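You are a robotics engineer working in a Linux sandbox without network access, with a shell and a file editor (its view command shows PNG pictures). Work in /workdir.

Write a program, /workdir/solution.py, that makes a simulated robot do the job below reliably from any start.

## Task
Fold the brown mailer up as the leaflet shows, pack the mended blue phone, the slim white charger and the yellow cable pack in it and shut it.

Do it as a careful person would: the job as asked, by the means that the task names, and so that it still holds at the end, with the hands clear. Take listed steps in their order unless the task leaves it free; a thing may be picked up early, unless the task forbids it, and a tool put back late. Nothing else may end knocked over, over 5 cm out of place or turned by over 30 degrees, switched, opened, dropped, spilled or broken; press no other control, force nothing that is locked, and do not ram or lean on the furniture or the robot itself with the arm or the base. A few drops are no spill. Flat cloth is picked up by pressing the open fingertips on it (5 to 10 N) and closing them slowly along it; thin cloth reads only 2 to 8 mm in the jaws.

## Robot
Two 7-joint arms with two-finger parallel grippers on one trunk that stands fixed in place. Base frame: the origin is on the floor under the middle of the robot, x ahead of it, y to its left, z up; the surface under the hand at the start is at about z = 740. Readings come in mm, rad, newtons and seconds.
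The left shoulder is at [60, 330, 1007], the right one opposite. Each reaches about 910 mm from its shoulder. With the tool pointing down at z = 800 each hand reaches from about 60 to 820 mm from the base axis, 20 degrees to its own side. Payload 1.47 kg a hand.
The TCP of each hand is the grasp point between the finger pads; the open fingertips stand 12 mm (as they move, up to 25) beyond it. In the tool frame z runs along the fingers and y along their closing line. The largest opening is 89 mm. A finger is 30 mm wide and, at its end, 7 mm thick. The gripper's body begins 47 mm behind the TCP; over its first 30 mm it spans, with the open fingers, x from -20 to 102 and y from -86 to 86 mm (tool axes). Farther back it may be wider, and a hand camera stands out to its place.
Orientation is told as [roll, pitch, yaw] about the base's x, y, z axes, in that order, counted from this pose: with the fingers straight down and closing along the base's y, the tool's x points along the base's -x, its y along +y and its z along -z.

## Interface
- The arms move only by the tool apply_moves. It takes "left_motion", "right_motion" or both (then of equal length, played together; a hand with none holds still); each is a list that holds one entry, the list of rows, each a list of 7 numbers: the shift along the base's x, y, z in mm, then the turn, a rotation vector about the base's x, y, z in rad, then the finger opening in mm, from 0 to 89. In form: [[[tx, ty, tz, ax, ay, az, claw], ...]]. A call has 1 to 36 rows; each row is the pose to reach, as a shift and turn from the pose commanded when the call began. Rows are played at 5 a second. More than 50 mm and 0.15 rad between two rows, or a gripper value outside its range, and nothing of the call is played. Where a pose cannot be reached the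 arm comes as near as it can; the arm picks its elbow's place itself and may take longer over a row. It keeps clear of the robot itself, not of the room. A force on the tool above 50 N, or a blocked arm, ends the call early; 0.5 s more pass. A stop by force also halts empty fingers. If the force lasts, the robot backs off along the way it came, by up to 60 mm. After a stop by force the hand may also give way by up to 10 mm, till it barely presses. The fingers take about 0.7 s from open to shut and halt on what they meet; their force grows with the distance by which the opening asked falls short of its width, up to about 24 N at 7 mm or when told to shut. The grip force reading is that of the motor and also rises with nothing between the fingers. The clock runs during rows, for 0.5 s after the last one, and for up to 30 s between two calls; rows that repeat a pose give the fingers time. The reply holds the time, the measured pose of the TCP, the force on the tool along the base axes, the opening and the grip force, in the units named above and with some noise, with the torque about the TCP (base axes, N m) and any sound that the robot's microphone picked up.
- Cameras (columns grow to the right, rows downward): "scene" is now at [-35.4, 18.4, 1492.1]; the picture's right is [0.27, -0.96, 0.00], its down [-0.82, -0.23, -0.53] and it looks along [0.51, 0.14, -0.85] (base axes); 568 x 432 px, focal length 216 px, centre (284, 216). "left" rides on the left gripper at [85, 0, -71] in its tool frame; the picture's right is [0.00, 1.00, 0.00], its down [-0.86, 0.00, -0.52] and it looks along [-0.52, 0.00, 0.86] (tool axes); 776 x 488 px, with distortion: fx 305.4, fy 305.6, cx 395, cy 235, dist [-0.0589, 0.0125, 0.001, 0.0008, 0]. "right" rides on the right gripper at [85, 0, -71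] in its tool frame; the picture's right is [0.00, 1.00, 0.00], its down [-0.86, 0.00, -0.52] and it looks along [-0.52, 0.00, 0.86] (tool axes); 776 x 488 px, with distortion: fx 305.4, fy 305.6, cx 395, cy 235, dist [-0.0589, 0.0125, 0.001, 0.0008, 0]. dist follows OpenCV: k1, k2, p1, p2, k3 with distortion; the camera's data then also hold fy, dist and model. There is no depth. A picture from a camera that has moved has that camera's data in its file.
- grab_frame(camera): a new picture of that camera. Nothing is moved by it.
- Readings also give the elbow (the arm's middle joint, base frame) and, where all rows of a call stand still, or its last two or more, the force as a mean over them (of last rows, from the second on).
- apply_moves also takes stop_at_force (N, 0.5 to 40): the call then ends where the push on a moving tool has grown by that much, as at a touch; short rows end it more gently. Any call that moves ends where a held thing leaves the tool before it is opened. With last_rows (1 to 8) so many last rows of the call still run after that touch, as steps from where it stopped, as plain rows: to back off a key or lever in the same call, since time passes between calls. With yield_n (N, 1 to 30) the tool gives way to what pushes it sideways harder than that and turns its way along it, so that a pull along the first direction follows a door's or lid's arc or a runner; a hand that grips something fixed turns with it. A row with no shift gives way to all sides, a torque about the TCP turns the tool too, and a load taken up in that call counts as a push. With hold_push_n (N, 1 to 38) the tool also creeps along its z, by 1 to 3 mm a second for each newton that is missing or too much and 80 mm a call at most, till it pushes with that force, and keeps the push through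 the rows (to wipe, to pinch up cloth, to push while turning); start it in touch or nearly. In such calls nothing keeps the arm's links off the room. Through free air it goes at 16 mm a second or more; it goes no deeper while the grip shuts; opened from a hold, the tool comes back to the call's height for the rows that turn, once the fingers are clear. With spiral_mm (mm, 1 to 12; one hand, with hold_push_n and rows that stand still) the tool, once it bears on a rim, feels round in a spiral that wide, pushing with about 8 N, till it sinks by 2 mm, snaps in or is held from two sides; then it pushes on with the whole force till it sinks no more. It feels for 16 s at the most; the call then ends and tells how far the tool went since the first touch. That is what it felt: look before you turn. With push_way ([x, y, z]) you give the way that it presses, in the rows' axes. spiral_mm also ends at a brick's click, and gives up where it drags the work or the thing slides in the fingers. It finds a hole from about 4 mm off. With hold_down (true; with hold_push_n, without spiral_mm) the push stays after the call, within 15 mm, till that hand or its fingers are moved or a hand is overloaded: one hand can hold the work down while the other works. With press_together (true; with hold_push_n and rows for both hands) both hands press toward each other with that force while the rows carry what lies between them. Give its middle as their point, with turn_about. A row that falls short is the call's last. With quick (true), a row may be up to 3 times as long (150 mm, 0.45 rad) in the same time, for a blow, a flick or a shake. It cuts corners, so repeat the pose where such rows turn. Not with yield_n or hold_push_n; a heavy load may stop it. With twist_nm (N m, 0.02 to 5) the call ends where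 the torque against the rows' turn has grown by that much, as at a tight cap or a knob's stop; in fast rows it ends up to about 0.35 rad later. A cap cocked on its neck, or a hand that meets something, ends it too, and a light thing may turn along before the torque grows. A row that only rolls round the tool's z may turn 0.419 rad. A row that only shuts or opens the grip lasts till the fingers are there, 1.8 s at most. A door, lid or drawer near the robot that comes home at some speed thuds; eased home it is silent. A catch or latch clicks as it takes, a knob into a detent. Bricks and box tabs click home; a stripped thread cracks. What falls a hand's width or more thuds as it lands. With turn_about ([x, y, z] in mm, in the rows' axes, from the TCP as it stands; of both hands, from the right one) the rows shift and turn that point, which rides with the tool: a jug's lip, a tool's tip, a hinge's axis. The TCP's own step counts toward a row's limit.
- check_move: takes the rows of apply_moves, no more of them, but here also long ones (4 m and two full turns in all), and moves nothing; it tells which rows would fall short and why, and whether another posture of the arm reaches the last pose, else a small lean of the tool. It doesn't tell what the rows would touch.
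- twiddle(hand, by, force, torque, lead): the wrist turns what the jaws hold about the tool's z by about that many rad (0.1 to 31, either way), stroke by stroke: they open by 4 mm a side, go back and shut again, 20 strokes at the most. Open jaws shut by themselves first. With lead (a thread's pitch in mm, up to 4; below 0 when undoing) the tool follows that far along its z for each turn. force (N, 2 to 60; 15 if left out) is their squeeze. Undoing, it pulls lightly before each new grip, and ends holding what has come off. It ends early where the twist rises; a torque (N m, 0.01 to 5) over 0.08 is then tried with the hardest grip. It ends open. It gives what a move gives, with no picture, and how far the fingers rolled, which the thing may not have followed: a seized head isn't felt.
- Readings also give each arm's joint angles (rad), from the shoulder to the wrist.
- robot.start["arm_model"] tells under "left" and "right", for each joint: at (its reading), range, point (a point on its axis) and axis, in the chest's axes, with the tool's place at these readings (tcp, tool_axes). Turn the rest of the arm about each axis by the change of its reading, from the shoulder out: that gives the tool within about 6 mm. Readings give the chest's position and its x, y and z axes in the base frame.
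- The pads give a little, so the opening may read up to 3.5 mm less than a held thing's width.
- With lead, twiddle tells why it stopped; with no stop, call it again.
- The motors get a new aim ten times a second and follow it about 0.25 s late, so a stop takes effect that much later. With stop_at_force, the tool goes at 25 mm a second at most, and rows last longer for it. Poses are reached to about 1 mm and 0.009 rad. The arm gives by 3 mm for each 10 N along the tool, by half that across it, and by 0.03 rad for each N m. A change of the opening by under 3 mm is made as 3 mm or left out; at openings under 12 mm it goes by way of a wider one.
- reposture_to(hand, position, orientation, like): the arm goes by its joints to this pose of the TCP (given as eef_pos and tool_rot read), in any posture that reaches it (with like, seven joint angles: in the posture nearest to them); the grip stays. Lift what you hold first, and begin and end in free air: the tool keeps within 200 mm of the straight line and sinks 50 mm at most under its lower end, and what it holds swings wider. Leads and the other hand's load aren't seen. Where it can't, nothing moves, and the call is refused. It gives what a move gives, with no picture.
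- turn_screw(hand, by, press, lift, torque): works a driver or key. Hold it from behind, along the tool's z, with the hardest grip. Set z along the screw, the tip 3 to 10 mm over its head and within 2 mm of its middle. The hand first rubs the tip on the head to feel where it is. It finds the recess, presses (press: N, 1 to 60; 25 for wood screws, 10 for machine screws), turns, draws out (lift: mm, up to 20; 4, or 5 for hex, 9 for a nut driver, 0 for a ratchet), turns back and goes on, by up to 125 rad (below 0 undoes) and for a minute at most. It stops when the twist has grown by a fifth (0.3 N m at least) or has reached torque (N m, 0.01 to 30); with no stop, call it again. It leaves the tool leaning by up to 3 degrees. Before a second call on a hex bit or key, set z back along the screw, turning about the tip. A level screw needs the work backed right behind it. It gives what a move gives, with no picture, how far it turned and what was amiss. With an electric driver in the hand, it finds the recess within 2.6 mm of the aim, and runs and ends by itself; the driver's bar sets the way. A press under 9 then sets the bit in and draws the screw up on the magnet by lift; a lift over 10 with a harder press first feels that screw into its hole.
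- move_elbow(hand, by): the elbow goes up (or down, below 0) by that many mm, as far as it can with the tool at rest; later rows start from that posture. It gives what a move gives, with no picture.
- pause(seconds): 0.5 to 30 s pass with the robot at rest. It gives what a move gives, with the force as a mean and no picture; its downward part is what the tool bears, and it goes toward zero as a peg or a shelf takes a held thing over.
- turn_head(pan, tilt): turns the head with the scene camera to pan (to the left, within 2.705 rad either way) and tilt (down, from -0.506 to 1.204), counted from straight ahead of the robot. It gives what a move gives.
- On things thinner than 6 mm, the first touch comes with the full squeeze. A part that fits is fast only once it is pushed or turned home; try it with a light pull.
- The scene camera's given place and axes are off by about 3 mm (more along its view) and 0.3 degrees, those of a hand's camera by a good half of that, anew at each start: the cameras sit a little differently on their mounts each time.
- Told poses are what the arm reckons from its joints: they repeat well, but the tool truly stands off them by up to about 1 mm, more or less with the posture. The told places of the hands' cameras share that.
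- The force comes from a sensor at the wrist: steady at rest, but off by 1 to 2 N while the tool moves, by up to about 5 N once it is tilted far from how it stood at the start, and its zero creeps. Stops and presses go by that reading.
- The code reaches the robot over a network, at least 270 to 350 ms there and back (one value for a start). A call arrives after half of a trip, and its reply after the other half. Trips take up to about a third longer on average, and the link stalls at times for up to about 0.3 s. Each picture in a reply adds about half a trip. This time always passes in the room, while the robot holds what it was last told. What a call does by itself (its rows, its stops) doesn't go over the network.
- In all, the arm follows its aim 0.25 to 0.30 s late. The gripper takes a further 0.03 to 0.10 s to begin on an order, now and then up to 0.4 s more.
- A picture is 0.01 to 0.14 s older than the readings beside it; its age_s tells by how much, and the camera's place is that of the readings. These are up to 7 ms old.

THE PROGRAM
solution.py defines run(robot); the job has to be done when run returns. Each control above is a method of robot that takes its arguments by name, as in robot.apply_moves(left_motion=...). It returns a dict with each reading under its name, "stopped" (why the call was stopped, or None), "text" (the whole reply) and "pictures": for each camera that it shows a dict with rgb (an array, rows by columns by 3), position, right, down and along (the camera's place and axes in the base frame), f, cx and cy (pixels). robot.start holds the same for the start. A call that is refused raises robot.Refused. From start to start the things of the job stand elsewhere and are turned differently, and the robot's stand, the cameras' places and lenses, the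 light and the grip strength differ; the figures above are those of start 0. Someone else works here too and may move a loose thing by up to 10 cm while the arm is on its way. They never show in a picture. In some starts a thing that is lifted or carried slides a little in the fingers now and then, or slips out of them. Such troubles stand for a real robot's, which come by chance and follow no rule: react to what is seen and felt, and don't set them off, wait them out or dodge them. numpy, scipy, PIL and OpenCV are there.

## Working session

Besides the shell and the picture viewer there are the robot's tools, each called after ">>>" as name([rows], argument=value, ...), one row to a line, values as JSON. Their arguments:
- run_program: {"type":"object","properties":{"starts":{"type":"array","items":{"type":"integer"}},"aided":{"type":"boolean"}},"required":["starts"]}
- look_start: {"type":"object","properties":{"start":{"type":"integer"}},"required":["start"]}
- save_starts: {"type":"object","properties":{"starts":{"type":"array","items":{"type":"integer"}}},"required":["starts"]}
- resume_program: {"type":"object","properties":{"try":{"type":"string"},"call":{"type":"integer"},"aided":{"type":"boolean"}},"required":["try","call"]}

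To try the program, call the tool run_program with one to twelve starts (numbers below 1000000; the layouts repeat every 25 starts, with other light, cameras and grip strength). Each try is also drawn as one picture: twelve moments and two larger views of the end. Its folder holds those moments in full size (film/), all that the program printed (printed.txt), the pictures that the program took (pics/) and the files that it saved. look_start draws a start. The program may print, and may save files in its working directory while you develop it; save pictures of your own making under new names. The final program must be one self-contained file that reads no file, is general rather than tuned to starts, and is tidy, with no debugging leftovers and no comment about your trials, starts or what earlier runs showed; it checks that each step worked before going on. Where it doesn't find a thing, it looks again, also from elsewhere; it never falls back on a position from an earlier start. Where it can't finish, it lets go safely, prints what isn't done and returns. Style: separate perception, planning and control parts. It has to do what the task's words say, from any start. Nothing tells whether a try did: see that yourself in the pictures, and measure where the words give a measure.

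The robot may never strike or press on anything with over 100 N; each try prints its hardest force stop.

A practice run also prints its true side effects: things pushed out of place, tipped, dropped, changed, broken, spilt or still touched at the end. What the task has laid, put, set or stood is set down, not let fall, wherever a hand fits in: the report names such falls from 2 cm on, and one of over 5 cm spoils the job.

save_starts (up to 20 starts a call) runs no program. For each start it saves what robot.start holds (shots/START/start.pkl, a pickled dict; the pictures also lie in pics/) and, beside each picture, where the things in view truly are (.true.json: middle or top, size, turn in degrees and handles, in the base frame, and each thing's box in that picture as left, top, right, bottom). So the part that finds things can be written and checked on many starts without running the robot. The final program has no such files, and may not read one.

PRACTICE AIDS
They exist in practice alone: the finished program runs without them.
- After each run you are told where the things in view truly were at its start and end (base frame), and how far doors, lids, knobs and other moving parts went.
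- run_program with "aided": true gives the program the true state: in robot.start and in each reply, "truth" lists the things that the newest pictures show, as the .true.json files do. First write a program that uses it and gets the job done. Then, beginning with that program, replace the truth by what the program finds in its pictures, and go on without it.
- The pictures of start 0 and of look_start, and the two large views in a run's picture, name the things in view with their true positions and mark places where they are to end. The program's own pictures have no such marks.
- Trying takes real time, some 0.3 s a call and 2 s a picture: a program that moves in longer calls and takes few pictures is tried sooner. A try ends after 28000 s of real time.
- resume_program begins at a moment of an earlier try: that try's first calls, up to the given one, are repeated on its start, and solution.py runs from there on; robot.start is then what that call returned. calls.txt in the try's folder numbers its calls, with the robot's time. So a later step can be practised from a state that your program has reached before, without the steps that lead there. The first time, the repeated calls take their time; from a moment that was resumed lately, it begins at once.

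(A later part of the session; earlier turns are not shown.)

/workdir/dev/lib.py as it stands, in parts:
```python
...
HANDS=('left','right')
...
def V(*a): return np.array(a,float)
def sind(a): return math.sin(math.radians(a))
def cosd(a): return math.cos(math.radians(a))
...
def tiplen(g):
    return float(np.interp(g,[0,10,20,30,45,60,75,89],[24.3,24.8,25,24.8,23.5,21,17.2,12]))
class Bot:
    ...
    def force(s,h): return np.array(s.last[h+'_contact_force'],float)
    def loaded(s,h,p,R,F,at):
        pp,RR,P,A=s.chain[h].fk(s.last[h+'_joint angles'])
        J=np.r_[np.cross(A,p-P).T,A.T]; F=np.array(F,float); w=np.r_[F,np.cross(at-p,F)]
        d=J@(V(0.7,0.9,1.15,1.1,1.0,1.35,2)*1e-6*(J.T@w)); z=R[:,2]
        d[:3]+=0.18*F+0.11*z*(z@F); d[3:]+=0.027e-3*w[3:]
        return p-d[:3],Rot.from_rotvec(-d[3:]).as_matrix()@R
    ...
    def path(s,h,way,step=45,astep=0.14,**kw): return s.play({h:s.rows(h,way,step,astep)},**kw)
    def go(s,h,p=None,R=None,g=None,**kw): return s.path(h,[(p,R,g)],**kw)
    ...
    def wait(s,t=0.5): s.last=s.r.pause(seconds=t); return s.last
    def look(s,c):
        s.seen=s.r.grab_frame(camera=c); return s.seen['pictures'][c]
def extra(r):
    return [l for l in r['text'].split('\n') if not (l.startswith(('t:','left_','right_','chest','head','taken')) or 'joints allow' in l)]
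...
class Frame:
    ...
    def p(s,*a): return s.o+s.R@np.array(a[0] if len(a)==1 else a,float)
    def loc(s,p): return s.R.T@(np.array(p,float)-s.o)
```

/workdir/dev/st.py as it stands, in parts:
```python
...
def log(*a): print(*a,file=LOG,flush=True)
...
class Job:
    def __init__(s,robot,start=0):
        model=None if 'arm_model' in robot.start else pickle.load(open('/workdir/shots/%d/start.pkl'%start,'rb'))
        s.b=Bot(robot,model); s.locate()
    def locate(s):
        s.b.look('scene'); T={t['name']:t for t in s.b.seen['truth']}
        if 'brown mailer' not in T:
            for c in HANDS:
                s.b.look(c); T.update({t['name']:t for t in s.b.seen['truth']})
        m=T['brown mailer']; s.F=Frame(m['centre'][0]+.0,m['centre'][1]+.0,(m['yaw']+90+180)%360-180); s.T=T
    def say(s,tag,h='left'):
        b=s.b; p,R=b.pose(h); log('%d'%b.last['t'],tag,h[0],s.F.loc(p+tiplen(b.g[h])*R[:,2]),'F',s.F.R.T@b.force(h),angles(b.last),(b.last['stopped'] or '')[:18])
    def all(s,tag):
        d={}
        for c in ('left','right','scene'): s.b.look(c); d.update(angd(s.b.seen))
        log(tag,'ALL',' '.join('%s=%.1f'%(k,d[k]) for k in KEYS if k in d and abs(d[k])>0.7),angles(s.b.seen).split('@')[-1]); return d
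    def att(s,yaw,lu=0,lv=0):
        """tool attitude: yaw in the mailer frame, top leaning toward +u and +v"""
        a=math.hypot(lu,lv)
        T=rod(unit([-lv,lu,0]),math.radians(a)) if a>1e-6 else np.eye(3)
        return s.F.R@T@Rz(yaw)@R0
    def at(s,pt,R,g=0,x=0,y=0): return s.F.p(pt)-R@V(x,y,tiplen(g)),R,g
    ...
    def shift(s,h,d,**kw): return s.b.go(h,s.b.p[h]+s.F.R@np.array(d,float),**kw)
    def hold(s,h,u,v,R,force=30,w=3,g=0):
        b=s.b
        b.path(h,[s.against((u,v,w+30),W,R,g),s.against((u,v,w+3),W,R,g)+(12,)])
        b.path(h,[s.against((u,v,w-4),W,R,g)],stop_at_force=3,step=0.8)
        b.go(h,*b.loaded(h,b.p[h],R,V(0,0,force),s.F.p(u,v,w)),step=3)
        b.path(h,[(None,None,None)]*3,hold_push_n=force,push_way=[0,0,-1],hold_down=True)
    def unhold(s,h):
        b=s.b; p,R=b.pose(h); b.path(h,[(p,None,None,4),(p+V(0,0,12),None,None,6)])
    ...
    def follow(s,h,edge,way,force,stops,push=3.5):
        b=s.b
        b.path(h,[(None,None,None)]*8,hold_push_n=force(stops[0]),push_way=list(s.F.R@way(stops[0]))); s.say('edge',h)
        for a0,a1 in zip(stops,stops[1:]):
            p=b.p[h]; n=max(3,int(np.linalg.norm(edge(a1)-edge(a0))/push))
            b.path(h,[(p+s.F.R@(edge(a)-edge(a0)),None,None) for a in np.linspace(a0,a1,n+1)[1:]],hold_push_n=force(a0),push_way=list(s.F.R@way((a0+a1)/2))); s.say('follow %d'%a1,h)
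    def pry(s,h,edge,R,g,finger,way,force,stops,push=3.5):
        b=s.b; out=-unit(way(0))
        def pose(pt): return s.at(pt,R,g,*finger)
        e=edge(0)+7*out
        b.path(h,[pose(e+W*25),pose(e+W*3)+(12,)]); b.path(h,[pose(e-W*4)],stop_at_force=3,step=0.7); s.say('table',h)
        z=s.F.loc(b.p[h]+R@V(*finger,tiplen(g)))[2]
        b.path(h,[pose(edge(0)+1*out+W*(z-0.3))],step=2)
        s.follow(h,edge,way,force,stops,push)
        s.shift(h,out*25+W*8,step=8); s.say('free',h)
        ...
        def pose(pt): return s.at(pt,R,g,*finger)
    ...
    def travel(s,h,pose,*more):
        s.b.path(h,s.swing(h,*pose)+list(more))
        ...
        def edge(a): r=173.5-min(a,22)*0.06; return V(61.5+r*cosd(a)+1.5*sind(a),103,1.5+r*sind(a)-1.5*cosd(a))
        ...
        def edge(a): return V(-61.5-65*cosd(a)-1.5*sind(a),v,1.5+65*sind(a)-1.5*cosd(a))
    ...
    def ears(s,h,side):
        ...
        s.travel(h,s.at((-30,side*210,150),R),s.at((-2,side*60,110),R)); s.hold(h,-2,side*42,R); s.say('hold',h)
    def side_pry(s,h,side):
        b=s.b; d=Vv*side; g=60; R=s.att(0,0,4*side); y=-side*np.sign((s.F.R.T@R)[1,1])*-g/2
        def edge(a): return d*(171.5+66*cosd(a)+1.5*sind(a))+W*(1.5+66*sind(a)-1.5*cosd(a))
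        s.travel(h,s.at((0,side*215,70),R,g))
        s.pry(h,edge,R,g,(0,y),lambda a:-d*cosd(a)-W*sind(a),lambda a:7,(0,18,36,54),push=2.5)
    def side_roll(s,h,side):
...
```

View /tmp/m.png

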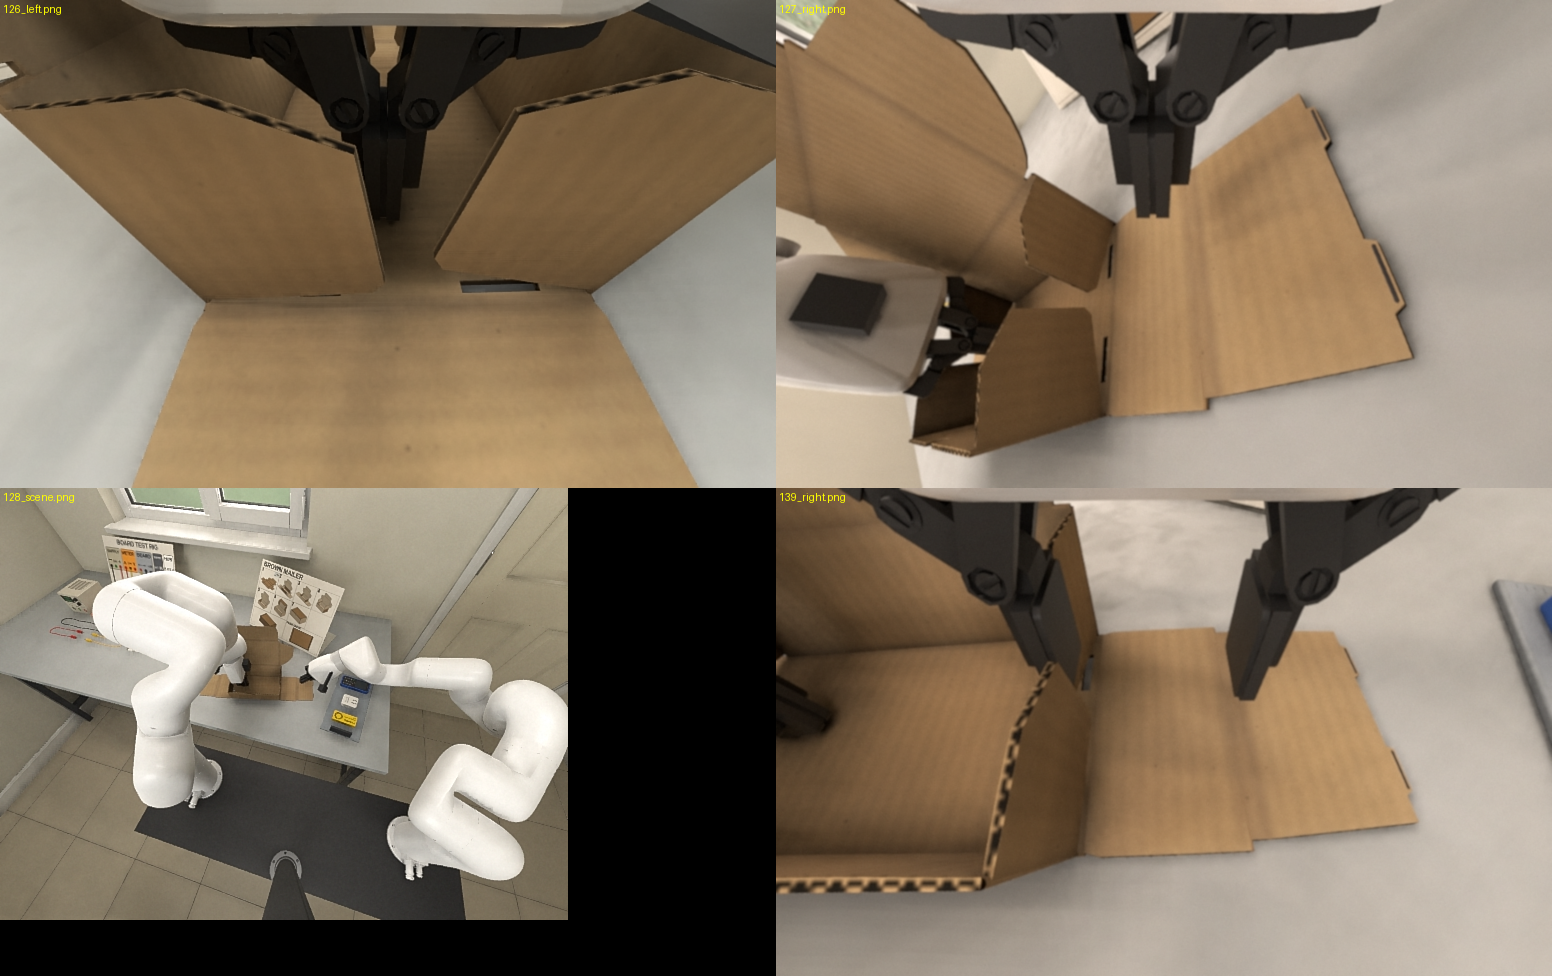

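```bash
cd /workdir; python3 - <<'E'
import re
s=open('dev/st.py').read()
s=s.replace("e=edge(0)+7*out\n","e=edge(0)+10*out\n").replace("pose(edge(0)+1*out+W*(z-0.3))","pose(edge(0)+3*out+W*(z-0.3))")
s=s.replace("""s.say('edge',h)
""","""s.say('edge',h)
        if -b.force(h)@s.F.R@way(stops[0])<0.5*force(stops[0]): raise RuntimeError('no edge')
""")
open('dev/st.py','w').write(s)
E
cat > dev/x.py <<'E'
def run(robot):
    s=Job(robot); b=s.b; b.g={'left':0,'right':0}; s.say('start','right')
    s.unhold('right'); s.say('unheld','right'); b.go('right',b.p['right']+W*20); s.say('up','right'); b.go('right',*s.at((0,-100,120),b.R['right'])); s.say('out','right'); b.go('right',*s.at((-60,-200,120),b.R['right'])); s.say('away','right')
    R=s.att(270,0,10)
    s.travel('left',s.at((-30,210,150),R)); s.say('swung'); b.go('left',*s.at((-2,60,110),R)); s.say('over'); s.hold('left',-2,42,R); s.say('hold'); s.locate()
    s.ears('right',-1); s.all('ears'); s.locate()
    s.side_pry('right',-1); b.look('right'); s.locate(); s.side_roll('right',-1); s.all('right side')
E
./mk
```

```text
(no output)
```

>>> resume_program(try="036_start0", call=76, aided=true)

```text
start 0: the program crashed; ended at 295 s after 28 calls; force stops 0; side effects: mailer is still touched; mailer right inner is still touched; picture: runs/038_start0/film.png
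truly, at the start (base frame, mm): brown mailer middle [423.0, 274.0, 741.0], turned -108.0 degrees; mended blue phone middle [585.0, -119.0, 754.0], turned 172.0 degrees; brown mailer inside top [427.0, 273.0, 743.0], turned -108.0 degrees; slim white charger middle [491.0, -106.0, 754.0], turned 172.0 degrees; yellow cable pack middle [406.0, -95.0, 754.0], turned 82.0 degrees; small job board middle [486.0, -106.0, 759.0], turned 82.0 degrees; brown mailer back wall middle [513.0, 246.0, 741.0], turned to -0.0 degrees (shut 90.0, open 0.0); brown mailer lid middle [601.0, 218.0, 741.0], turned to -0.0 degrees (shut 90.0, open 0.0); brown mailer right back ear middle [474.0, 125.0, 741.0], turned to 0.0 degrees (shut 90.0, open 0.0); brown mailer left back ear middle [550.0, 368.0, 741.0], turned to 0.0 degrees (shut 90.0, open 0.0); brown mailer right outer wall middle [383.0, 144.0, 741.0], turned to 0.0 degrees (shut 90.0, open 0.0); brown mailer left outer wall middle [464.0, 404.0, 741.0], turned to 0.0 degrees (shut 90.0, open 0.0); brown mailer front wall middle [334.0, 302.0, 741.0], turned to 0.0 degrees (shut 90.0, open 0.0); brown mailer right inner wall middle [361.0, 77.0, 741.0], turned to 0.0 degrees (shut 90.0, open 0.0); brown mailer right lid wing middle [567.0, 107.0, 741.0], turned to 0.0 degrees (shut 90.0, open 0.0); brown mailer left lid wing middle [637.0, 329.0, 741.0], turned to 0.0 degrees (shut 90.0, open 0.0)
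truly, at the end (base frame, mm): brown mailer middle [468.0, 288.0, 741.0], turned -79.0 degrees; mended blue phone middle [585.0, -119.0, 754.0], turned 172.0 degrees; brown mailer inside top [472.0, 288.0, 743.0], turned -79.0 degrees; slim white charger middle [491.0, -106.0, 754.0], turned 172.0 degrees; yellow cable pack middle [406.0, -95.0, 754.0], turned 82.0 degrees; brown mailer right inner wall middle [508.0, 84.0, 741.0], turned to 0.3 degrees (shut 90.0, open 0.0); brown mailer right wall top middle [501.0, 119.0, 742.0], turned to -0.3 degrees (shut 90.0, open 0.0); brown mailer left back ear middle [488.0, 395.0, 777.0], turned to 86.8 degrees (shut 90.0, open 0.0); brown mailer right outer wall middle [495.0, 154.0, 742.0], turned to 0.0 degrees (shut 90.0, open 0.0); brown mailer left front ear middle [407.0, 377.0, 779.0], turned to 90.5 degrees (shut 90.0, open 0.0); brown mailer back wall middle [534.0, 300.0, 774.0], turned to 80.4 degrees (shut 90.0, open 0.0); brown mailer front wall middle [400.0, 274.0, 773.0], turned to 74.8 degrees (shut 90.0, open 0.0); brown mailer left outer wall middle [442.0, 421.0, 742.0], turned to 0.0 degrees (shut 90.0, open 0.0); brown mailer right back ear middle [527.0, 197.0, 777.0], turned to 88.8 degrees (shut 90.0, open 0.0); brown mailer right front ear middle [445.0, 180.0, 779.0], turned to 88.3 degrees (shut 90.0, open 0.0); brown mailer left wall top middle [435.0, 456.0, 742.0], turned to -0.0 degrees (shut 90.0, open 0.0)
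truly, parts that move: brown mailer back wall turns from 90 (shut) to 0 (open) degrees: -0 at the start, -0 to 80.4 on the way, 80.4 at the end; brown mailer lid turns from 90 (shut) to 0 (open) degrees: -0 at the start, -0 to 0.9 on the way, 0.7 at the end; brown mailer right back ear turns from 90 (shut) to 0 (open) degrees: 0 at the start, -12.5 to 152.6 on the way, 88.8 at the end; brown mailer left back ear turns from 90 (shut) to 0 (open) degrees: 0 at the start, 0 to 86.9 on the way, 86.8 at the end; brown mailer right outer wall turns from 90 (shut) to 0 (open) degrees: 0 at the start, 0 to 0.2 on the way, 0 at the end; brown mailer left outer wall turns from 90 (shut) to 0 (open) degrees: 0 at the start, 0 to 0 on the way, 0 at the end; brown mailer front wall turns from 90 (shut) to 0 (open) degrees: 0 at the start, 0 to 74.8 on the way, 74.8 at the end; brown mailer right inner wall turns from 90 (shut) to 0 (open) degrees: 0 at the start, 0 to 0.6 on the way, 0.3 at the end
Traceback (most recent call last):
  File "solution.py", line 327, in run
    s.side_pry('right',-1); b.look('right'); s.locate(); s.side_roll('right',-1); s.all('right side')
    ~~~~~~~~~~^^^^^^^^^^^^
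  File "solution.py", line 305, in side_pry
    s.pry(h,edge,R,g,(0,y),lambda a:-d*cosd(a)-W*sind(a),lambda a:7,(0,18,36,54),push=2.5)
    ~~~~~^^^^^^^^^^^^^^^^^^^^^^^^^^^^^^^^^^^^^^^^^^^^^^^^^^^^^^^^^^^^^^^^^^^^^^^^^^^^^^^^^
  File "solution.py", line 199, in pry
    s.follow(h,edge,way,force,stops,push)
    ~~~~~~~~^^^^^^^^^^^^^^^^^^^^^^^^^^^^^
  File "solution.py", line 188, in follow
    if -b.force(h)@s.F.R@way(stops[0])<0.5*force(stops[0]): raise RuntimeError('no edge')
                                                            ^^^^^^^^^^^^^^^^^^^^^^^^^^^^^
RuntimeError: no edge
```

```bash
cd /workdir; ./lg 038
```

```text
229 start r [11.7 -0.6  3.5] F [ 2.3  0.6 29.5] fw=74.5 bw=78.9 lfe=90.6 lbe=86.9 rbe=-12.5 lid=0.9 llw=1.1 @472,291,741 y11 t0 
231 unheld r [10.5 -1.8  3.7] F [ 6.   4.1 15.9] fw=74.5 bw=78.9 lfe=90.6 lbe=86.9 rbe=-12.4 lid=0.8 llw=1.1 @471,290,741 y11 t0 
233 up r [ 3.1 -6.1  7.1] F [1.1 0.4 0.3] fw=74.5 bw=78.8 lfe=90.5 lbe=86.9 rbe=-12.4 llw=1.1 @468,287,741 y11 t0 
234 out r [  -0.8 -100.9  119.3] F [1.4 0.1 0.2] lfe=90.5 rfe=-1.2 lbe=86.9 rbe=-12.4 llw=1.1 @468,287,741 y11 t0 
236 away r [ -61.  -200.7  118.4] F [1.3 0.3 0.5] lfe=90.5 rfe=-1.2 lbe=86.9 llw=1.1 @468,287,741 y11 t0 
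240 swung l [-29.5 210.3 150. ] F [-0.9  0.7 -0.2] lfe=90.5 rfe=-1.2 lbe=86.9 rbe=-12.4 llw=1.1 @468,287,741 y11 t0 
241 over l [ -1.4  59.3 110.6] F [-0.4  0.7  0.3] fw=74.5 bw=78.8 lfe=90.5 rfe=-1.2 lbe=86.9 llw=1.1 tf=1.3 @468,287,741 y11 t0 
249 hold l [-1.1 41.4  4.6] F [-2.3 -1.9 30.4] fw=74.5 bw=78.8 lfe=90.5 rfe=-1.2 lbe=86.9 llw=1.1 @468,287,741 y11 t0 
259 ear r [-31.4 -68.   18.9] F [3.  0.3 0.3] fw=74.8 bw=78.8 lfe=90.5 rfe=152.3 lbe=86.9 rbe=-12.4 @468,287,741 y11 t0 
264 held r [-31.1 -68.1  19. ] F [3.  0.6 0.2] fw=74.8 bw=78.8 lfe=90.5 rfe=151.9 lbe=86.9 rbe=-12.4 @468,287,741 y11 t0 
267 ear in r [ -16.2 -189.8   38.8] F [2.3 1.2 0.1] fw=74.8 bw=78.8 lfe=90.5 rfe=88.3 lbe=86.9 rbe=-12.4 @468,287,741 y11 t0 
274 ear r [ 31.  -68.4  18.7] F [ 1.7 -0.9 -0.2] fw=74.8 bw=80.0 lfe=90.5 rfe=88.3 lbe=86.9 rbe=152.6 @468,287,741 y11 t0 
279 held r [ 30.9 -68.   19. ] F [ 1.8 -0.8 -0.7] fw=74.8 bw=80.0 lfe=90.5 rfe=88.3 lbe=86.9 rbe=152.6 @468,287,741 y11 t0 
282 ear in r [  16.  -189.9   39.2] F [2.5 0.9 0.1] fw=74.8 bw=80.4 lfe=90.5 rfe=88.3 lbe=86.9 rbe=88.8 @468,288,741 y11 t0 
ears ALL fw=74.8 bw=80.4 lfe=90.5 rfe=88.3 lbe=86.9 rbe=88.8 468,288,741 y11 t0
291 table r [  -0.5 -217.8    2. ] F [ 0.3 -0.3  0.8] fw=74.8 bw=80.4 lfe=90.5 rfe=88.3 lbe=86.8 rbe=88.8 @468,288,741 y11 t0 stopped in row 9 (
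295 edge r [   1.4 -201.5    3.6] F [-0.3 -3.   5. ] fw=74.8 bw=80.4 lfe=90.5 rfe=88.3 lbe=86.8 rbe=88.8 @468,288,741 y11 t0 
```

```bash
cd /workdir; for r in runs/0*; do f=$r/printed.txt; [ -f $r/log.txt ] && f=$r/log.txt; if grep -qE "(riw|liw)=[1-9][0-9]" $f; then echo $r; fi; done; tail -3 runs/038_start0/calls.txt
```

```text
runs/018_start0
102 291.1 s apply_moves
103 292.8 s apply_moves
104 295.2 s apply_moves
```

```bash
cd /workdir; cut -c1-170 runs/018_start0/printed.txt | head -60; sed -n '/^def run/,$p' runs/018_start0/solution.py; grep -n "def pry" -A16 runs/018_start0/solution.py | head -40
```

```text
hold tip [-13.7  59.4   3.3] F [-6.4  5.5 19.4] M -3144  @424,274,741 y-18 t0 
table tip [  -0.7 -245.2    0. ] F [ 0.1 -0.2  0.2] M 29  @424,274,741 y-18 t0 stopped in row 7 (right hand): the force on the tool changed
edge tip [  -0.1 -238.4    0.1] F [-1.5 -7.4  2.3] M 322  @424,274,741 y-18 t0 
3 tip [   0.  -238.1    6.7] F [-0.3 -7.2  0.1] M -24 row=2.3 @424,274,741 y-18 t0 
6 tip [   0.2 -237.4   13.8] F [-0.8 -7.8  0.9] M 25 row=2.4 rwt=3.6 riw=3.4 @424,274,741 y-18 t0 
9 tip [   0.3 -236.1   21.5] F [ 0.5 -5.1  0.9] M 18 row=2.6 rwt=6.8 riw=6.5 @424,274,741 y-17 t0 
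12 tip [   0.2 -233.8   27.6] F [-0.5 -6.5  1.2] M -14 row=2.4 rwt=9.7 riw=9.6 @424,274,741 y-17 t0 
15 tip [   0.5 -230.7   34.8] F [ 0.4 -4.4  1. ] M -18 row=2.2 rwt=13.3 riw=13.1 @424,274,741 y-17 t0 
18 tip [   0.3 -228.    40.9] F [-0.2 -4.8  1.5] M -1 row=2.9 rwt=15.7 riw=15.0 @424,274,741 y-17 t0 
21 tip [   0.4 -223.    46.7] F [ 0.5 -3.6  1.6] M 28 row=1.8 rwt=23.6 riw=15.3 @424,274,741 y-17 t0 
24 tip [   0.4 -217.5   52.4] F [ 0.8 -3.3  1.8] M 38 row=1.3 rwt=30.2 riw=16.0 @424,274,741 y-17 t0 
27 tip [   0.4 -212.1   57.1] F [ 0.8 -1.9  1.8] M 88 row=1.4 rwt=35.2 riw=16.5 @424,274,741 y-17 t0 
30 tip [  -0.3 -205.9   59.7] F [0.7 1.3 0.2] M 94 rwt=11.6 riw=1.7 @424,274,741 y-17 t0 
free tip [  -0.  -265.7   60.4] F [0.8 1.4 0.2] M 116 rwt=11.6 riw=1.7 @424,273,741 y-18 t0 
5s tip [  -0.1 -265.8   60.3] F [1.  1.5 0. ] M 86 rwt=11.6 riw=1.7 @424,273,741 y-18 t0 
25s tip [  -0.1 -265.8   60.3] F [0.8 1.5 0.1] M 105 rwt=11.6 riw=1.7 @424,273,741 y-18 t0 
def run(robot):
    b=Bot(robot); F=Frame(423.3,274.2,-17.5)
    P,H='right','left'
    def tcp(p,R,g=0): return F.p(p)-tiplen(g)*R[:,2]
    def tip(h=P):
        p,R=b.pose(h); return F.loc(p+tiplen(b.g[h])*R[:,2]+15*R[:,0])
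    def rep(tag,h=P):
        t=tip(h); f=F.R.T@b.force(h); M=-((t[1]+103.2)*f[2]-(t[2]-1.5)*f[1])
        print(tag,'tip',t,'F',f,'M %.0f'%M,angles(b.last),(b.last['stopped'] or '')[:60])
    RL=F.R@Rx(-25)@R0
    b.go(H,tcp([0,60,60],RL),RL,0)
    b.go(H,tcp([0,60,5],RL),stop_at_force=4)
    b.path(H,[(None,None,None)]*8,hold_push_n=20,hold_down=True); rep('hold',H)
    RR=F.R@Rz(-90)@R0
    b.go(P,tcp([0,-260,120],RR),RR,0); b.look('scene')
    b.go(P,tcp([0,-260,10],RR)); 
    b.go(P,tcp([0,-260,-3],RR),stop_at_force=2,step=2); rep('table')
    z0=F.loc(b.pose(P)[0]+tiplen(0)*RR[:,2])[2]
    def at(th,N,lift=0.5,r=134.3):
        R=F.R@Rx(0.6*th)@Rz(-90)@R0
        E=V(0,-103.2-r*cosd(th)-1.5*sind(th),z0+1.5+r*sind(th)-1.5*cosd(th))
        c=tcp(E,R)-15*R[:,0]
        return (*b.loaded(P,c,R,F.R@V(0,-N*cosd(th)-lift*sind(th),N*sind(th)-lift*cosd(th)),F.p(E)),0)
    b.path(P,[(tcp([0,-255,z0-0.5],RR),None,None),at(0,6,-1)],step=1); rep('edge')
    r=134.3
    for th in range(3,70,3):
        b.path(P,[at(th,7,r=r)],step=4); rep(th)
        f=F.R.T@b.force(P); N=-f[1]*cosd(th)+f[2]*sind(th)
        r-=min(3,(7-N)*0.6)+th*0.03
        if th>3 and angd(b.last)['row']<1: break
    b.go(P,b.p[P]+F.R@V(0,-60,0),step=5); rep('free'); b.wait(5); rep('5s'); b.wait(20); rep('25s')
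```

```bash
cd /workdir; python3 - <<'E'
s=open('dev/st.py').read()
old=s[s.index("        z=s.F.loc(b.p[h]+R@V(*finger,tiplen(g)))[2]"):s.index("        s.follow(h,edge,way,force,stops,push)\n        s.shift(h,out*25")]
new='''        b.go(h,b.p[h]-W*2.5); s.say('pressed',h)
        z=s.F.loc(b.pose(h)[0]+R@V(*finger,tiplen(g)))[2]
        pt=edge(0)*V(1,1,0)+3*out+W*z; p=pose(pt)[0]; o=s.F.R@out
        d=b.loaded(h,p,R,o*force(0)+W*1.5,s.F.p(pt))[0]-p
        b.go(h,p+W*min(d[2],-0.5),step=2)
'''
s=s.replace(old,new)
s=s.replace("s.b=Bot(robot,model); s.locate()","""s.b=b=Bot(robot,model); s.locate()
        for h in HANDS:
            if np.linalg.norm(b.force(h))>8: b.p[h],b.R[h]=b.loaded(h,b.p[h],b.R[h],b.force(h),b.p[h]+20*b.R[h][:,2])""")
open('dev/st.py','w').write(s)
E
sed -n '/def pry/,/def lift/p' dev/st.py; sed -n 85,104p runs/038_start0/calls.txt | tr '\n' ';'
```

```text
    def pry(s,h,edge,R,g,finger,way,force,stops,push=3.5):
        b=s.b; out=-unit(way(0))
        def pose(pt): return s.at(pt,R,g,*finger)
        e=edge(0)+10*out
        b.path(h,[pose(e+W*25),pose(e+W*3)+(12,)]); b.path(h,[pose(e-W*4)],stop_at_force=3,step=0.7); s.say('table',h)
        b.go(h,b.p[h]-W*2.5); s.say('pressed',h)
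        z=s.F.loc(b.pose(h)[0]+R@V(*finger,tiplen(g)))[2]
        pt=edge(0)*V(1,1,0)+3*out+W*z; p=pose(pt)[0]; o=s.F.R@out
        d=b.loaded(h,p,R,o*force(0)+W*1.5,s.F.p(pt))[0]-p
        b.go(h,p+W*min(d[2],-0.5),step=2)
        s.follow(h,edge,way,force,stops,push)
        s.shift(h,out*25+W*8,step=8); s.say('free',h)
    def lift(s,h,edge,R,g,finger,way,force,stops,below=8,push=4):
85 246.0 s apply_moves;86 247.8 s apply_moves;87 249.3 s apply_moves;88 249.7 s grab_frame;89 252.3 s apply_moves;90 259.5 s apply_moves;91 264.3 s pause;92 267.1 s apply_moves;93 274.6 s apply_moves;94 279.5 s pause;95 282.3 s apply_moves;96 282.6 s grab_frame;97 283.1 s grab_frame;98 283.6 s grab_frame;99 284.1 s grab_frame;100 286.9 s apply_moves;101 288.3 s apply_moves;102 291.1 s apply_moves;103 292.8 s apply_moves;104 295.2 s apply_moves;
```

```bash
cd /workdir; cat > dev/x.py <<'E'
def run(robot):
    s=Job(robot); b=s.b; b.g={'left':0,'right':0}
    s.side_pry('right',-1); b.look('right'); s.locate(); s.side_roll('right',-1); s.all('right side')
E
./mk
```

```text
(no output)
```

>>> resume_program(try="038_start0", call=99, aided=true)

```text
start 0: the program ran to its end; ended at 338 s after 30 calls; force stops 0; side effects: mailer is still touched; picture: runs/039_start0/film.png
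truly, at the start (base frame, mm): brown mailer middle [423.0, 274.0, 741.0], turned -108.0 degrees; mended blue phone middle [585.0, -119.0, 754.0], turned 172.0 degrees; brown mailer inside top [427.0, 273.0, 743.0], turned -108.0 degrees; slim white charger middle [491.0, -106.0, 754.0], turned 172.0 degrees; yellow cable pack middle [406.0, -95.0, 754.0], turned 82.0 degrees; small job board middle [486.0, -106.0, 759.0], turned 82.0 degrees; brown mailer back wall middle [513.0, 246.0, 741.0], turned to -0.0 degrees (shut 90.0, open 0.0); brown mailer lid middle [601.0, 218.0, 741.0], turned to -0.0 degrees (shut 90.0, open 0.0); brown mailer right back ear middle [474.0, 125.0, 741.0], turned to 0.0 degrees (shut 90.0, open 0.0); brown mailer left back ear middle [550.0, 368.0, 741.0], turned to 0.0 degrees (shut 90.0, open 0.0); brown mailer right outer wall middle [383.0, 144.0, 741.0], turned to 0.0 degrees (shut 90.0, open 0.0); brown mailer left outer wall middle [464.0, 404.0, 741.0], turned to 0.0 degrees (shut 90.0, open 0.0); brown mailer front wall middle [334.0, 302.0, 741.0], turned to 0.0 degrees (shut 90.0, open 0.0); brown mailer right inner wall middle [361.0, 77.0, 741.0], turned to 0.0 degrees (shut 90.0, open 0.0); brown mailer right lid wing middle [567.0, 107.0, 741.0], turned to 0.0 degrees (shut 90.0, open 0.0); brown mailer left lid wing middle [637.0, 329.0, 741.0], turned to 0.0 degrees (shut 90.0, open 0.0)
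truly, at the end (base frame, mm): brown mailer middle [469.0, 288.0, 741.0], turned -79.0 degrees; mended blue phone middle [585.0, -119.0, 754.0], turned 172.0 degrees; brown mailer inside top [472.0, 289.0, 743.0], turned -79.0 degrees; slim white charger middle [491.0, -106.0, 754.0], turned 172.0 degrees; yellow cable pack middle [406.0, -95.0, 754.0], turned 82.0 degrees; brown mailer left back ear middle [488.0, 395.0, 777.0], turned to 86.8 degrees (shut 90.0, open 0.0); brown mailer left front ear middle [407.0, 377.0, 779.0], turned to 90.5 degrees (shut 90.0, open 0.0); brown mailer back wall middle [534.0, 301.0, 774.0], turned to 80.4 degrees (shut 90.0, open 0.0); brown mailer front wall middle [400.0, 274.0, 773.0], turned to 74.8 degrees (shut 90.0, open 0.0); brown mailer right lid wing middle [571.0, 190.0, 866.0], turned to 0.4 degrees (shut 90.0, open 0.0); brown mailer left outer wall middle [442.0, 421.0, 742.0], turned to 0.1 degrees (shut 90.0, open 0.0); brown mailer right front ear middle [446.0, 181.0, 779.0], turned to 88.3 degrees (shut 90.0, open 0.0); brown mailer right back ear middle [527.0, 197.0, 777.0], turned to 88.8 degrees (shut 90.0, open 0.0); brown mailer left wall top middle [435.0, 457.0, 742.0], turned to -0.0 degrees (shut 90.0, open 0.0); brown mailer right outer wall middle [495.0, 155.0, 742.0], turned to 0.1 degrees (shut 90.0, open 0.0); brown mailer lid middle [549.0, 304.0, 865.0], turned to 0.6 degrees (shut 90.0, open 0.0)
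truly, parts that move: brown mailer back wall turns from 90 (shut) to 0 (open) degrees: -0 at the start, -0 to 80.4 on the way, 80.4 at the end; brown mailer lid turns from 90 (shut) to 0 (open) degrees: -0 at the start, -0 to 0.9 on the way, 0.6 at the end; brown mailer right back ear turns from 90 (shut) to 0 (open) degrees: 0 at the start, -12.5 to 152.6 on the way, 88.8 at the end; brown mailer left back ear turns from 90 (shut) to 0 (open) degrees: 0 at the start, 0 to 86.9 on the way, 86.8 at the end; brown mailer right outer wall turns from 90 (shut) to 0 (open) degrees: 0 at the start, 0 to 2.2 on the way, 0.1 at the end; brown mailer left outer wall turns from 90 (shut) to 0 (open) degrees: 0 at the start, 0 to 0.1 on the way, 0.1 at the end; brown mailer front wall turns from 90 (shut) to 0 (open) degrees: 0 at the start, 0 to 74.8 on the way, 74.8 at the end; brown mailer right inner wall turns from 90 (shut) to 0 (open) degrees: 0 at the start, 0 to 39.3 on the way, 15.7 at the end
```

```bash
cd /workdir; ./lg 039 1 220
```

```text
291 table r [  -1.5 -217.2    2.4] F [ 0.1 -0.   0.2] fw=74.8 bw=80.4 lfe=90.5 rfe=88.3 lbe=86.8 @468,288,741 y11 t0 stopped in row 9 (
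292 pressed r [  -1.2 -216.9    2.2] F [-0.1  0.   3.7] fw=74.8 bw=80.4 lfe=90.5 rfe=88.3 lbe=86.8 @468,288,741 y11 t0 
296 edge r [  -0.8 -207.4    1.4] F [-0.6 -6.5  2.6] fw=74.8 bw=80.4 lfe=90.5 rfe=88.3 lbe=86.8 @468,288,741 y11 t0 
299 follow 18 r [  -0.6 -204.7   18.9] F [-1.5 -7.4  0.8] fw=74.8 bw=80.4 lfe=90.5 rfe=88.3 lbe=86.8 rwt=7.1 riw=7.2 @468,288,741 y11 t0 
301 follow 36 r [  -0.4 -194.9   39.9] F [-0.2 -6.3  2.3] fw=74.8 bw=80.4 lfe=90.5 rfe=88.3 lbe=86.8 rwt=16.4 riw=19.1 @468,288,741 y11 t0 
304 follow 54 r [  -0.6 -179.1   55.8] F [-0.6 -5.2  4.2] fw=74.8 bw=80.4 lfe=90.5 rfe=88.3 lbe=86.8 rwt=16.7 riw=39.3 @468,288,741 y11 t0 
305 free r [  -1.6 -200.4   63. ] F [ 0.2  0.1 -0.1] fw=74.8 bw=80.3 lfe=90.5 rfe=88.3 lbe=86.8 rwt=2.3 riw=14.4 @468,288,741 y11 t0 
309 under r [  -3.2 -242.9    6.6] F [ 0.1 -3.2  1.3] fw=74.8 bw=80.3 lfe=90.5 lbe=86.8 rwt=2.2 riw=14.3 @469,288,741 y11 t0 
311 (10, 28) r [  -3.  -230.4   39.2] F [ 0.8 -1.4  0.6] fw=74.8 bw=80.3 lfe=90.5 rfe=88.3 lbe=86.8 row=2.2 rwt=9.5 riw=25.5 @469,288,741 y11 t0 
314 (40, 28) r [  -4.1 -184.7   86.4] F [1.9 0.9 0.3] fw=74.8 bw=80.3 lfe=90.5 rfe=88.3 lbe=86.8 rwt=3.8 riw=15.7 @469,288,741 y11 t0 
317 (70, 28) r [  -4.2 -127.2  111.2] F [1.4 0.2 0.2] fw=74.8 bw=80.3 lfe=90.5 rfe=88.3 lbe=86.8 rbe=88.8 @469,288,741 y11 t0 
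319 (90, 30) r [ -4.1 -86.2 109.7] F [1.1 0.4 0.1] fw=74.8 bw=80.3 lfe=90.5 rfe=88.3 lbe=86.8 rbe=88.8 @469,288,741 y11 t0 
321 (67, 115, 85, 4) r [ -4.7 -89.9  83. ] F [0.2 0.2 0. ] fw=74.8 bw=80.3 lfe=90.5 rfe=88.2 lbe=86.8 rbe=88.8 @469,288,741 y11 t0 
[] 47.9
323 (62, 112, 68) r [ -4.3 -86.7  68.1] F [ 0.2  0.1 -0.1] fw=74.8 bw=80.3 lfe=90.5 rfe=88.2 lbe=86.8 rbe=88.8 rwt=3.8 @469,288,741 y11 t0 
[] 51.2
325 (58, 109, 54) r [ -4.3 -83.1  53.6] F [-0.2  0.2 -0.2] fw=74.8 bw=80.3 lfe=90.5 rfe=88.2 lbe=86.8 rbe=88.8 rwt=3.8 @469,288,741 y11 t0 
[] 51.2
326 (66, 106, 38) r [ -4.3 -86.1  37.5] F [ 0.2 -0.  -0.3] fw=74.8 bw=80.3 lfe=90.5 rfe=88.2 lbe=86.8 rbe=88.8 rwt=3.8 @469,288,741 y11 t0 
[] 39.6
328 (81, 105.5, 28) r [ -3.6 -93.4  28.5] F [-0.   0.3  0.1] fw=74.8 bw=80.3 lfe=90.5 rfe=88.3 lbe=86.8 rbe=88.8 rwt=3.8 riw=15.7 @469,288,741 y11 t0 
[] 24.8
329 (92, 105, 24) r [ -3.9 -98.2  24. ] F [0.2 0.3 0.1] fw=74.8 bw=80.3 lfe=90.5 rfe=88.3 lbe=86.8 rbe=88.8 rwt=3.8 riw=15.7 @469,288,741 y11 t0 
[] 12.8
331 (99.7, 99.7, 22) r [ -4.4 -99.1  24.3] F [-2.6 -1.8  4.8] fw=74.8 bw=80.4 lfe=90.5 rfe=90.9 lbe=86.8 rbe=90.8 rwt=3.8 riw=15.7 @469,288,741 y11 t0 
[] 3.2
333 pinched r [ -4.4 -98.8  24.2] F [-2.6 -1.1  4.7] fw=74.8 bw=80.4 lfe=90.5 rfe=91.2 lbe=86.8 rbe=91.1 rwt=3.8 riw=15.7 @469,288,741 y11 t0 
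336 rolled r [  -4.3 -100.2  100.5] F [ 0.1  0.1 -0.1] fw=74.8 bw=80.4 lfe=90.5 rfe=88.3 lbe=86.8 rbe=88.8 @469,288,741 y11 t0 
right side ALL fw=74.8 bw=80.4 lfe=90.5 rfe=88.3 lbe=86.8 rbe=88.8 469,288,741 y11 t0
```

```bash
cd /workdir; python3 - <<'E'
s=open('dev/st.py').read()
s=s.replace("        s.follow(h,edge,way,force,stops,push)\n        s.shift(h,out*25+W*8,step=8); s.say('free',h)\n","        s.follow(h,edge,way,force,stops,push)\n        if free: s.shift(h,out*25+W*8,step=8); s.say('free',h)\n")
s=s.replace("def pry(s,h,edge,R,g,finger,way,force,stops,push=3.5):","def pry(s,h,edge,R,g,finger,way,force,stops,push=3.5,free=True):")
s=s[:s.index("    def side_pry")]+'''    def pad(s,side,v,w,g,lean,which=1,u=0):
        """pose with the tip of the outer (1) or inner (-1) pad, or their middle (0), at v,w"""
        R=s.att(0,0,lean*side)
        return s.at((u,side*v,w),R,g,0,which*side*g/2)
    def side_pry(s,h,side):
        b=s.b; d=Vv*side; g=50; R=s.att(0,0,4*side); y=side*g/2
        def edge(a): return d*(171.5+66*cosd(a)+1.5*sind(a))+W*(1.5+66*sind(a)-1.5*cosd(a))
        s.travel(h,s.at((0,side*215,70),R,g))
        s.pry(h,edge,R,g,(0,y),lambda a:-d*cosd(a)-W*sind(a),lambda a:7-a*0.06,(0,20,42),push=2.5,free=False)
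        P=lambda *a:s.pad(side,*a)
        b.path(h,[P(214,48,g,4),P(207,52,g,4),P(199,54,g,4),P(192,48,40,3),P(186,38,26,0)],step=4); s.say('upright',h)
        b.path(h,[P(173.5,34,0,0,0)]+[(None,None,None)]*2,step=4); s.say('gripped',h); log(b.last[h+'_finger_gap'])
        def arc(a):
            lean=-max(0,a-50)*0.3; v,w=103.2+70.4*cosd(a+3.6),1.5+70.4*sind(a+3.6)
            return P(v+28*sind(lean),w+28*cosd(lean),0,lean,0)
        for seq in ((10,20,30),(40,50,60),(70,80,86)):
            b.path(h,[arc(a) for a in seq],step=6); s.say(seq[-1],h)
        b.wait(3); b.path(h,[arc(a) for a in (76,66,56)]+[P(150,100,40,0,0),P(160,150,40,10,0)],step=12); s.say('let go',h)
    def side_roll(s,h,side):
        b=s.b; P=lambda *a:s.pad(side,*a)
        b.path(h,[P(230,130,0,35),P(215,62,0,50)]); s.say('out',h)
        b.path(h,[P(170,80,0,50),P(135,92,0,50)],step=10); s.say('over',h)
        b.path(h,[P(128,96,50,48,-1),(None,None,None)],step=8); s.say('opened',h); b.look(h)
        def wall(a,r,g,lean,off=1.5): return P(103.2+r*cosd(a)+off*sind(a),1.5+r*sind(a)-off*cosd(a),g,lean)
        for seq in (((43,56,50,48),),((55,56,50,43),(66,56,48,37)),((78,56,46,30),(88,56,45,22)),((89,55,45,5),),((90,40,44,0),),((90,28,35,0),),((90,22,22,0),),((90,20,12,0),)):
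            b.path(h,[wall(*q) for q in seq],step=5); s.say(seq[-1],h); log(extra(b.last),b.last[h+'_finger_gap'])
        b.look(h)
        b.path(h,[P(99.8,21,0,0,0)]+[(None,None,None)]*3); s.say('pinched',h); log(extra(b.last),b.last[h+'_finger_gap'])
        b.path(h,[P(99.8,21,30,0,0),(None,None,None),(None,None,None)]); s.say('opened',h); b.go(h,*P(99.8,100,30,0,0)); s.say('rolled',h)
'''
open('dev/st.py','w').write(s)
E
cat > dev/x.py <<'E'
def run(robot):
    s=Job(robot); b=s.b; b.g={'left':0,'right':0}
    s.side_pry('right',-1); b.look('right'); s.side_roll('right',-1); s.all('right side')
E
./mk
```

```text
(no output)
```

>>> resume_program(try="038_start0", call=99, aided=true)

```text
start 0: the program ran to its end; ended at 353 s after 36 calls; force stops 0; side effects: mailer is still touched; mailer right inner is still touched; picture: runs/040_start0/film.png
truly, at the start (base frame, mm): brown mailer middle [423.0, 274.0, 741.0], turned -108.0 degrees; mended blue phone middle [585.0, -119.0, 754.0], turned 172.0 degrees; brown mailer inside top [427.0, 273.0, 743.0], turned -108.0 degrees; slim white charger middle [491.0, -106.0, 754.0], turned 172.0 degrees; yellow cable pack middle [406.0, -95.0, 754.0], turned 82.0 degrees; small job board middle [486.0, -106.0, 759.0], turned 82.0 degrees; brown mailer back wall middle [513.0, 246.0, 741.0], turned to -0.0 degrees (shut 90.0, open 0.0); brown mailer lid middle [601.0, 218.0, 741.0], turned to -0.0 degrees (shut 90.0, open 0.0); brown mailer right back ear middle [474.0, 125.0, 741.0], turned to 0.0 degrees (shut 90.0, open 0.0); brown mailer left back ear middle [550.0, 368.0, 741.0], turned to 0.0 degrees (shut 90.0, open 0.0); brown mailer right outer wall middle [383.0,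 144.0, 741.0], turned to 0.0 degrees (shut 90.0, open 0.0); brown mailer left outer wall middle [464.0, 404.0, 741.0], turned to 0.0 degrees (shut 90.0, open 0.0); brown mailer front wall middle [334.0, 302.0, 741.0], turned to 0.0 degrees (shut 90.0, open 0.0); brown mailer right inner wall middle [361.0, 77.0, 741.0], turned to 0.0 degrees (shut 90.0, open 0.0); brown mailer right lid wing middle [567.0, 107.0, 741.0], turned to 0.0 degrees (shut 90.0, open 0.0); brown mailer left lid wing middle [637.0, 329.0, 741.0], turned to 0.0 degrees (shut 90.0, open 0.0)
truly, at the end (base frame, mm): brown mailer middle [469.0, 287.0, 741.0], turned -79.0 degrees; mended blue phone middle [585.0, -119.0, 754.0], turned 172.0 degrees; brown mailer inside top [472.0, 288.0, 743.0], turned -79.0 degrees; slim white charger middle [491.0, -106.0, 754.0], turned 172.0 degrees; yellow cable pack middle [406.0, -95.0, 754.0], turned 82.0 degrees; brown mailer right wall top middle [488.0, 186.0, 810.0], turned to 23.3 degrees (shut 90.0, open 0.0); brown mailer right inner wall middle [484.0, 211.0, 792.0], turned to 109.0 degrees (shut 90.0, open 0.0); brown mailer right outer wall middle [489.0, 185.0, 774.0], turned to 88.4 degrees (shut 90.0, open 0.0); brown mailer right front ear middle [447.0, 181.0, 778.0], turned to 89.1 degrees (shut 90.0, open 0.0); brown mailer right back ear middle [527.0, 197.0, 777.0], turned to 89.2 degrees (shut 90.0, open 0.0); brown mailer left back ear middle [488.0, 395.0, 777.0], turned to 86.8 degrees (shut 90.0, open 0.0); brown mailer left front ear middle [409.0, 377.0, 778.0], turned to 90.4 degrees (shut 90.0, open 0.0); brown mailer back wall middle [534.0, 300.0, 774.0], turned to 80.3 degrees (shut 90.0, open 0.0); brown mailer front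 wall middle [401.0, 274.0, 773.0], turned to 77.7 degrees (shut 90.0, open 0.0); brown mailer left outer wall middle [442.0, 421.0, 742.0], turned to 0.6 degrees (shut 90.0, open 0.0); brown mailer right lid wing middle [571.0, 189.0, 866.0], turned to 0.3 degrees (shut 90.0, open 0.0)
truly, parts that move: brown mailer back wall turns from 90 (shut) to 0 (open) degrees: -0 at the start, -0 to 80.4 on the way, 80.3 at the end; brown mailer lid turns from 90 (shut) to 0 (open) degrees: -0 at the start, -0 to 0.7 on the way, 0.6 at the end; brown mailer right back ear turns from 90 (shut) to 0 (open) degrees: 0 at the start, 0 to 90.9 on the way, 89.2 at the end; brown mailer left back ear turns from 90 (shut) to 0 (open) degrees: 0 at the start, 0 to 86.9 on the way, 86.8 at the end; brown mailer right outer wall turns from 90 (shut) to 0 (open) degrees: 0 at the start, -0.1 to 90.5 on the way, 88.4 at the end; brown mailer left outer wall turns from 90 (shut) to 0 (open) degrees: 0 at the start, 0 to 0.6 on the way, 0.6 at the end; brown mailer front wall turns from 90 (shut) to 0 (open) degrees: 0 at the start, 0 to 77.7 on the way, 77.7 at the end; brown mailer right inner wall turns from 90 (shut) to 0 (open) degrees: 0 at the start, 0 to 114.2 on the way, 109 at the end
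```

```bash
cd /workdir; ./lg 040 1 220 | sed 's/lfe=[0-9.]* //; s/lbe=[0-9.]* //'
```

```text
292 table r [   0.4 -223.1    2.3] F [0.3 0.3 0.1] fw=74.8 bw=80.4 rfe=88.3 rbe=88.8 @468,288,741 y11 t0 stopped in row 9 (
293 pressed r [   0.4 -222.3    2.1] F [-0.9 -1.4  4.1] fw=74.8 bw=80.4 rfe=88.3 rbe=88.8 @468,288,741 y11 t0 
297 edge r [   0.3 -212.5    1.6] F [-1.  -6.1  2.4] fw=74.8 bw=80.4 rfe=88.3 rbe=88.8 @468,288,741 y11 t0 
300 follow 20 r [   0.6 -208.8   22.5] F [-0.2 -7.   1.1] fw=74.8 bw=80.4 rfe=88.3 rbe=88.8 rwt=8.7 riw=8.7 @468,288,741 y11 t0 
303 follow 42 r [   0.6 -196.1   45.6] F [ 0.2 -5.4  2. ] fw=74.8 bw=80.4 rfe=88.3 rbe=88.8 rwt=22.8 riw=18.0 @468,288,741 y11 t0 
306 upright r [   0.6 -172.8   39.6] F [-0.  -0.6  0.1] fw=74.8 bw=80.3 rfe=88.3 rbe=88.8 rwt=14.9 riw=70.5 @469,288,741 y11 t0 
308 gripped r [   1.5 -174.7   37.8] F [-2.7 -3.9  6.7] fw=74.8 bw=80.3 rfe=88.3 rbe=88.8 rwt=14.3 riw=76.5 @469,288,741 y11 t0 
3.2
311 30 r [   1.4 -166.4   67.4] F [-1.5 -6.6  1.2] fw=74.8 bw=80.3 rfe=88.3 rbe=88.8 row=24.5 rwt=14.8 riw=52.4 @469,288,741 y11 t0 
313 60 r [   1.3 -136.9   97.6] F [-3.4 -7.3  8.3] fw=74.8 bw=80.3 rfe=88.3 rbe=88.8 row=58.3 rwt=10.4 riw=26.1 @469,288,741 y11 t0 
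316 86 r [   1.2 -100.2  107. ] F [ 0.1 -1.9 10.4] fw=74.8 bw=80.3 rfe=88.3 rbe=88.8 row=86.1 rwt=6.1 riw=9.4 @469,288,741 y11 t0 
323 let go r [  -0.2 -159.2  150.3] F [0.4 0.3 0. ] fw=74.8 bw=80.3 rwt=10.1 riw=28.3 llw=1.0 @469,288,741 y11 t0 
326 out r [   1.1 -215.    61.7] F [2.5 1.2 0.3] fw=74.8 bw=80.3 row=46.1 rwt=10.1 riw=28.3 llw=1.0 @469,288,741 y11 t0 
329 over r [   0.7 -135.    92.1] F [2.5 0.9 0.5] fw=74.8 bw=80.3 rfe=88.3 rbe=88.8 row=58.6 rwt=10.1 riw=36.8 @469,288,741 y11 t0 
330 opened r [   0.6 -145.1   77.8] F [2.2 0.8 0.4] fw=74.8 bw=80.3 rfe=88.3 rbe=88.8 row=61.0 rwt=10.8 riw=39.3 @469,288,741 y11 t0 
333 (43, 56, 50, 48) r [   0.6 -128.4   58.1] F [3.4 0.5 2.6] fw=74.8 bw=80.3 rfe=88.3 rbe=88.8 row=60.8 rwt=19.6 riw=75.0 @469,288,741 y11 t0 
[] 50.0
335 (66, 56, 48, 37) r [   1.2 -108.6   67.7] F [2.4 0.3 1.6] fw=74.8 bw=80.3 rfe=88.3 rbe=88.8 row=78.7 rwt=17.4 riw=64.7 @469,288,741 y11 t0 
[] 46.8
338 (88, 56, 45, 22) r [  1.1 -85.6  66.8] F [0.4 0.3 1.6] fw=74.8 bw=80.3 rfe=91.7 rbe=90.9 row=90.5 rwt=19.0 riw=67.2 @469,288,741 y11 t0 
[] 46.8
339 (89, 55, 45, 5) r [  0.1 -83.   59.2] F [-0.5 -0.   1.7] fw=74.8 bw=80.3 rfe=91.6 rbe=89.9 row=90.3 rwt=22.7 riw=83.7 @469,288,741 y11 t0 
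[] 46.8
341 (90, 40, 44, 0) r [ -0.4 -82.6  41.6] F [-0.6  0.2  1.1] fw=74.8 bw=80.3 rfe=90.8 rbe=89.6 row=89.9 rwt=22.6 riw=105.9 @469,288,741 y11 t0 
[] 44.0
342 (90, 28, 35, 0) r [  0.4 -85.5  39. ] F [-4.6 -2.5 13.2] fw=75.0 bw=80.3 rfe=89.7 rbe=89.5 row=89.7 rwt=21.9 riw=112.7 @469,288,741 y11 t0 
[] 38.8
343 (90, 22, 22, 0) r [  0.5 -86.6  37.3] F [-1.5  5.4 15.6] fw=75.3 bw=80.3 rfe=89.4 rbe=89.5 row=89.6 rwt=23.6 riw=113.6 @469,288,741 y11 t0 
[] 36.7
345 (90, 20, 12, 0) r [  0.7 -87.2  36.4] F [ 0.6 11.5 14.5] fw=75.8 bw=80.3 rfe=89.4 rbe=89.5 row=89.5 rwt=25.5 riw=113.9 @469,288,741 y11 t0 
[] 35.5
347 pinched r [  0.5 -88.4  35.1] F [ 1.  12.1 12.9] fw=76.5 bw=80.3 rfe=89.4 rbe=89.5 row=89.5 rwt=28.7 riw=114.2 @469,288,741 y11 t0 
[] 33.7
349 opened r [  0.5 -89.4  33.5] F [ 2.  10.7 10.9] fw=77.4 bw=80.3 rfe=89.4 rbe=89.4 row=89.4 rwt=32.2 riw=113.6 @469,288,741 y11 t0 
351 rolled r [  0.  -96.6  55. ] F [1.1 2.5 1.2] fw=77.7 bw=80.3 rfe=89.1 rbe=89.2 row=88.5 rwt=23.3 riw=109.0 @469,287,741 y11 t0 stopped in row 1 (
right side ALL fw=77.7 bw=80.3 rfe=89.1 rbe=89.2 row=88.4 rwt=23.3 riw=109.0 469,287,741 y11 t0
```

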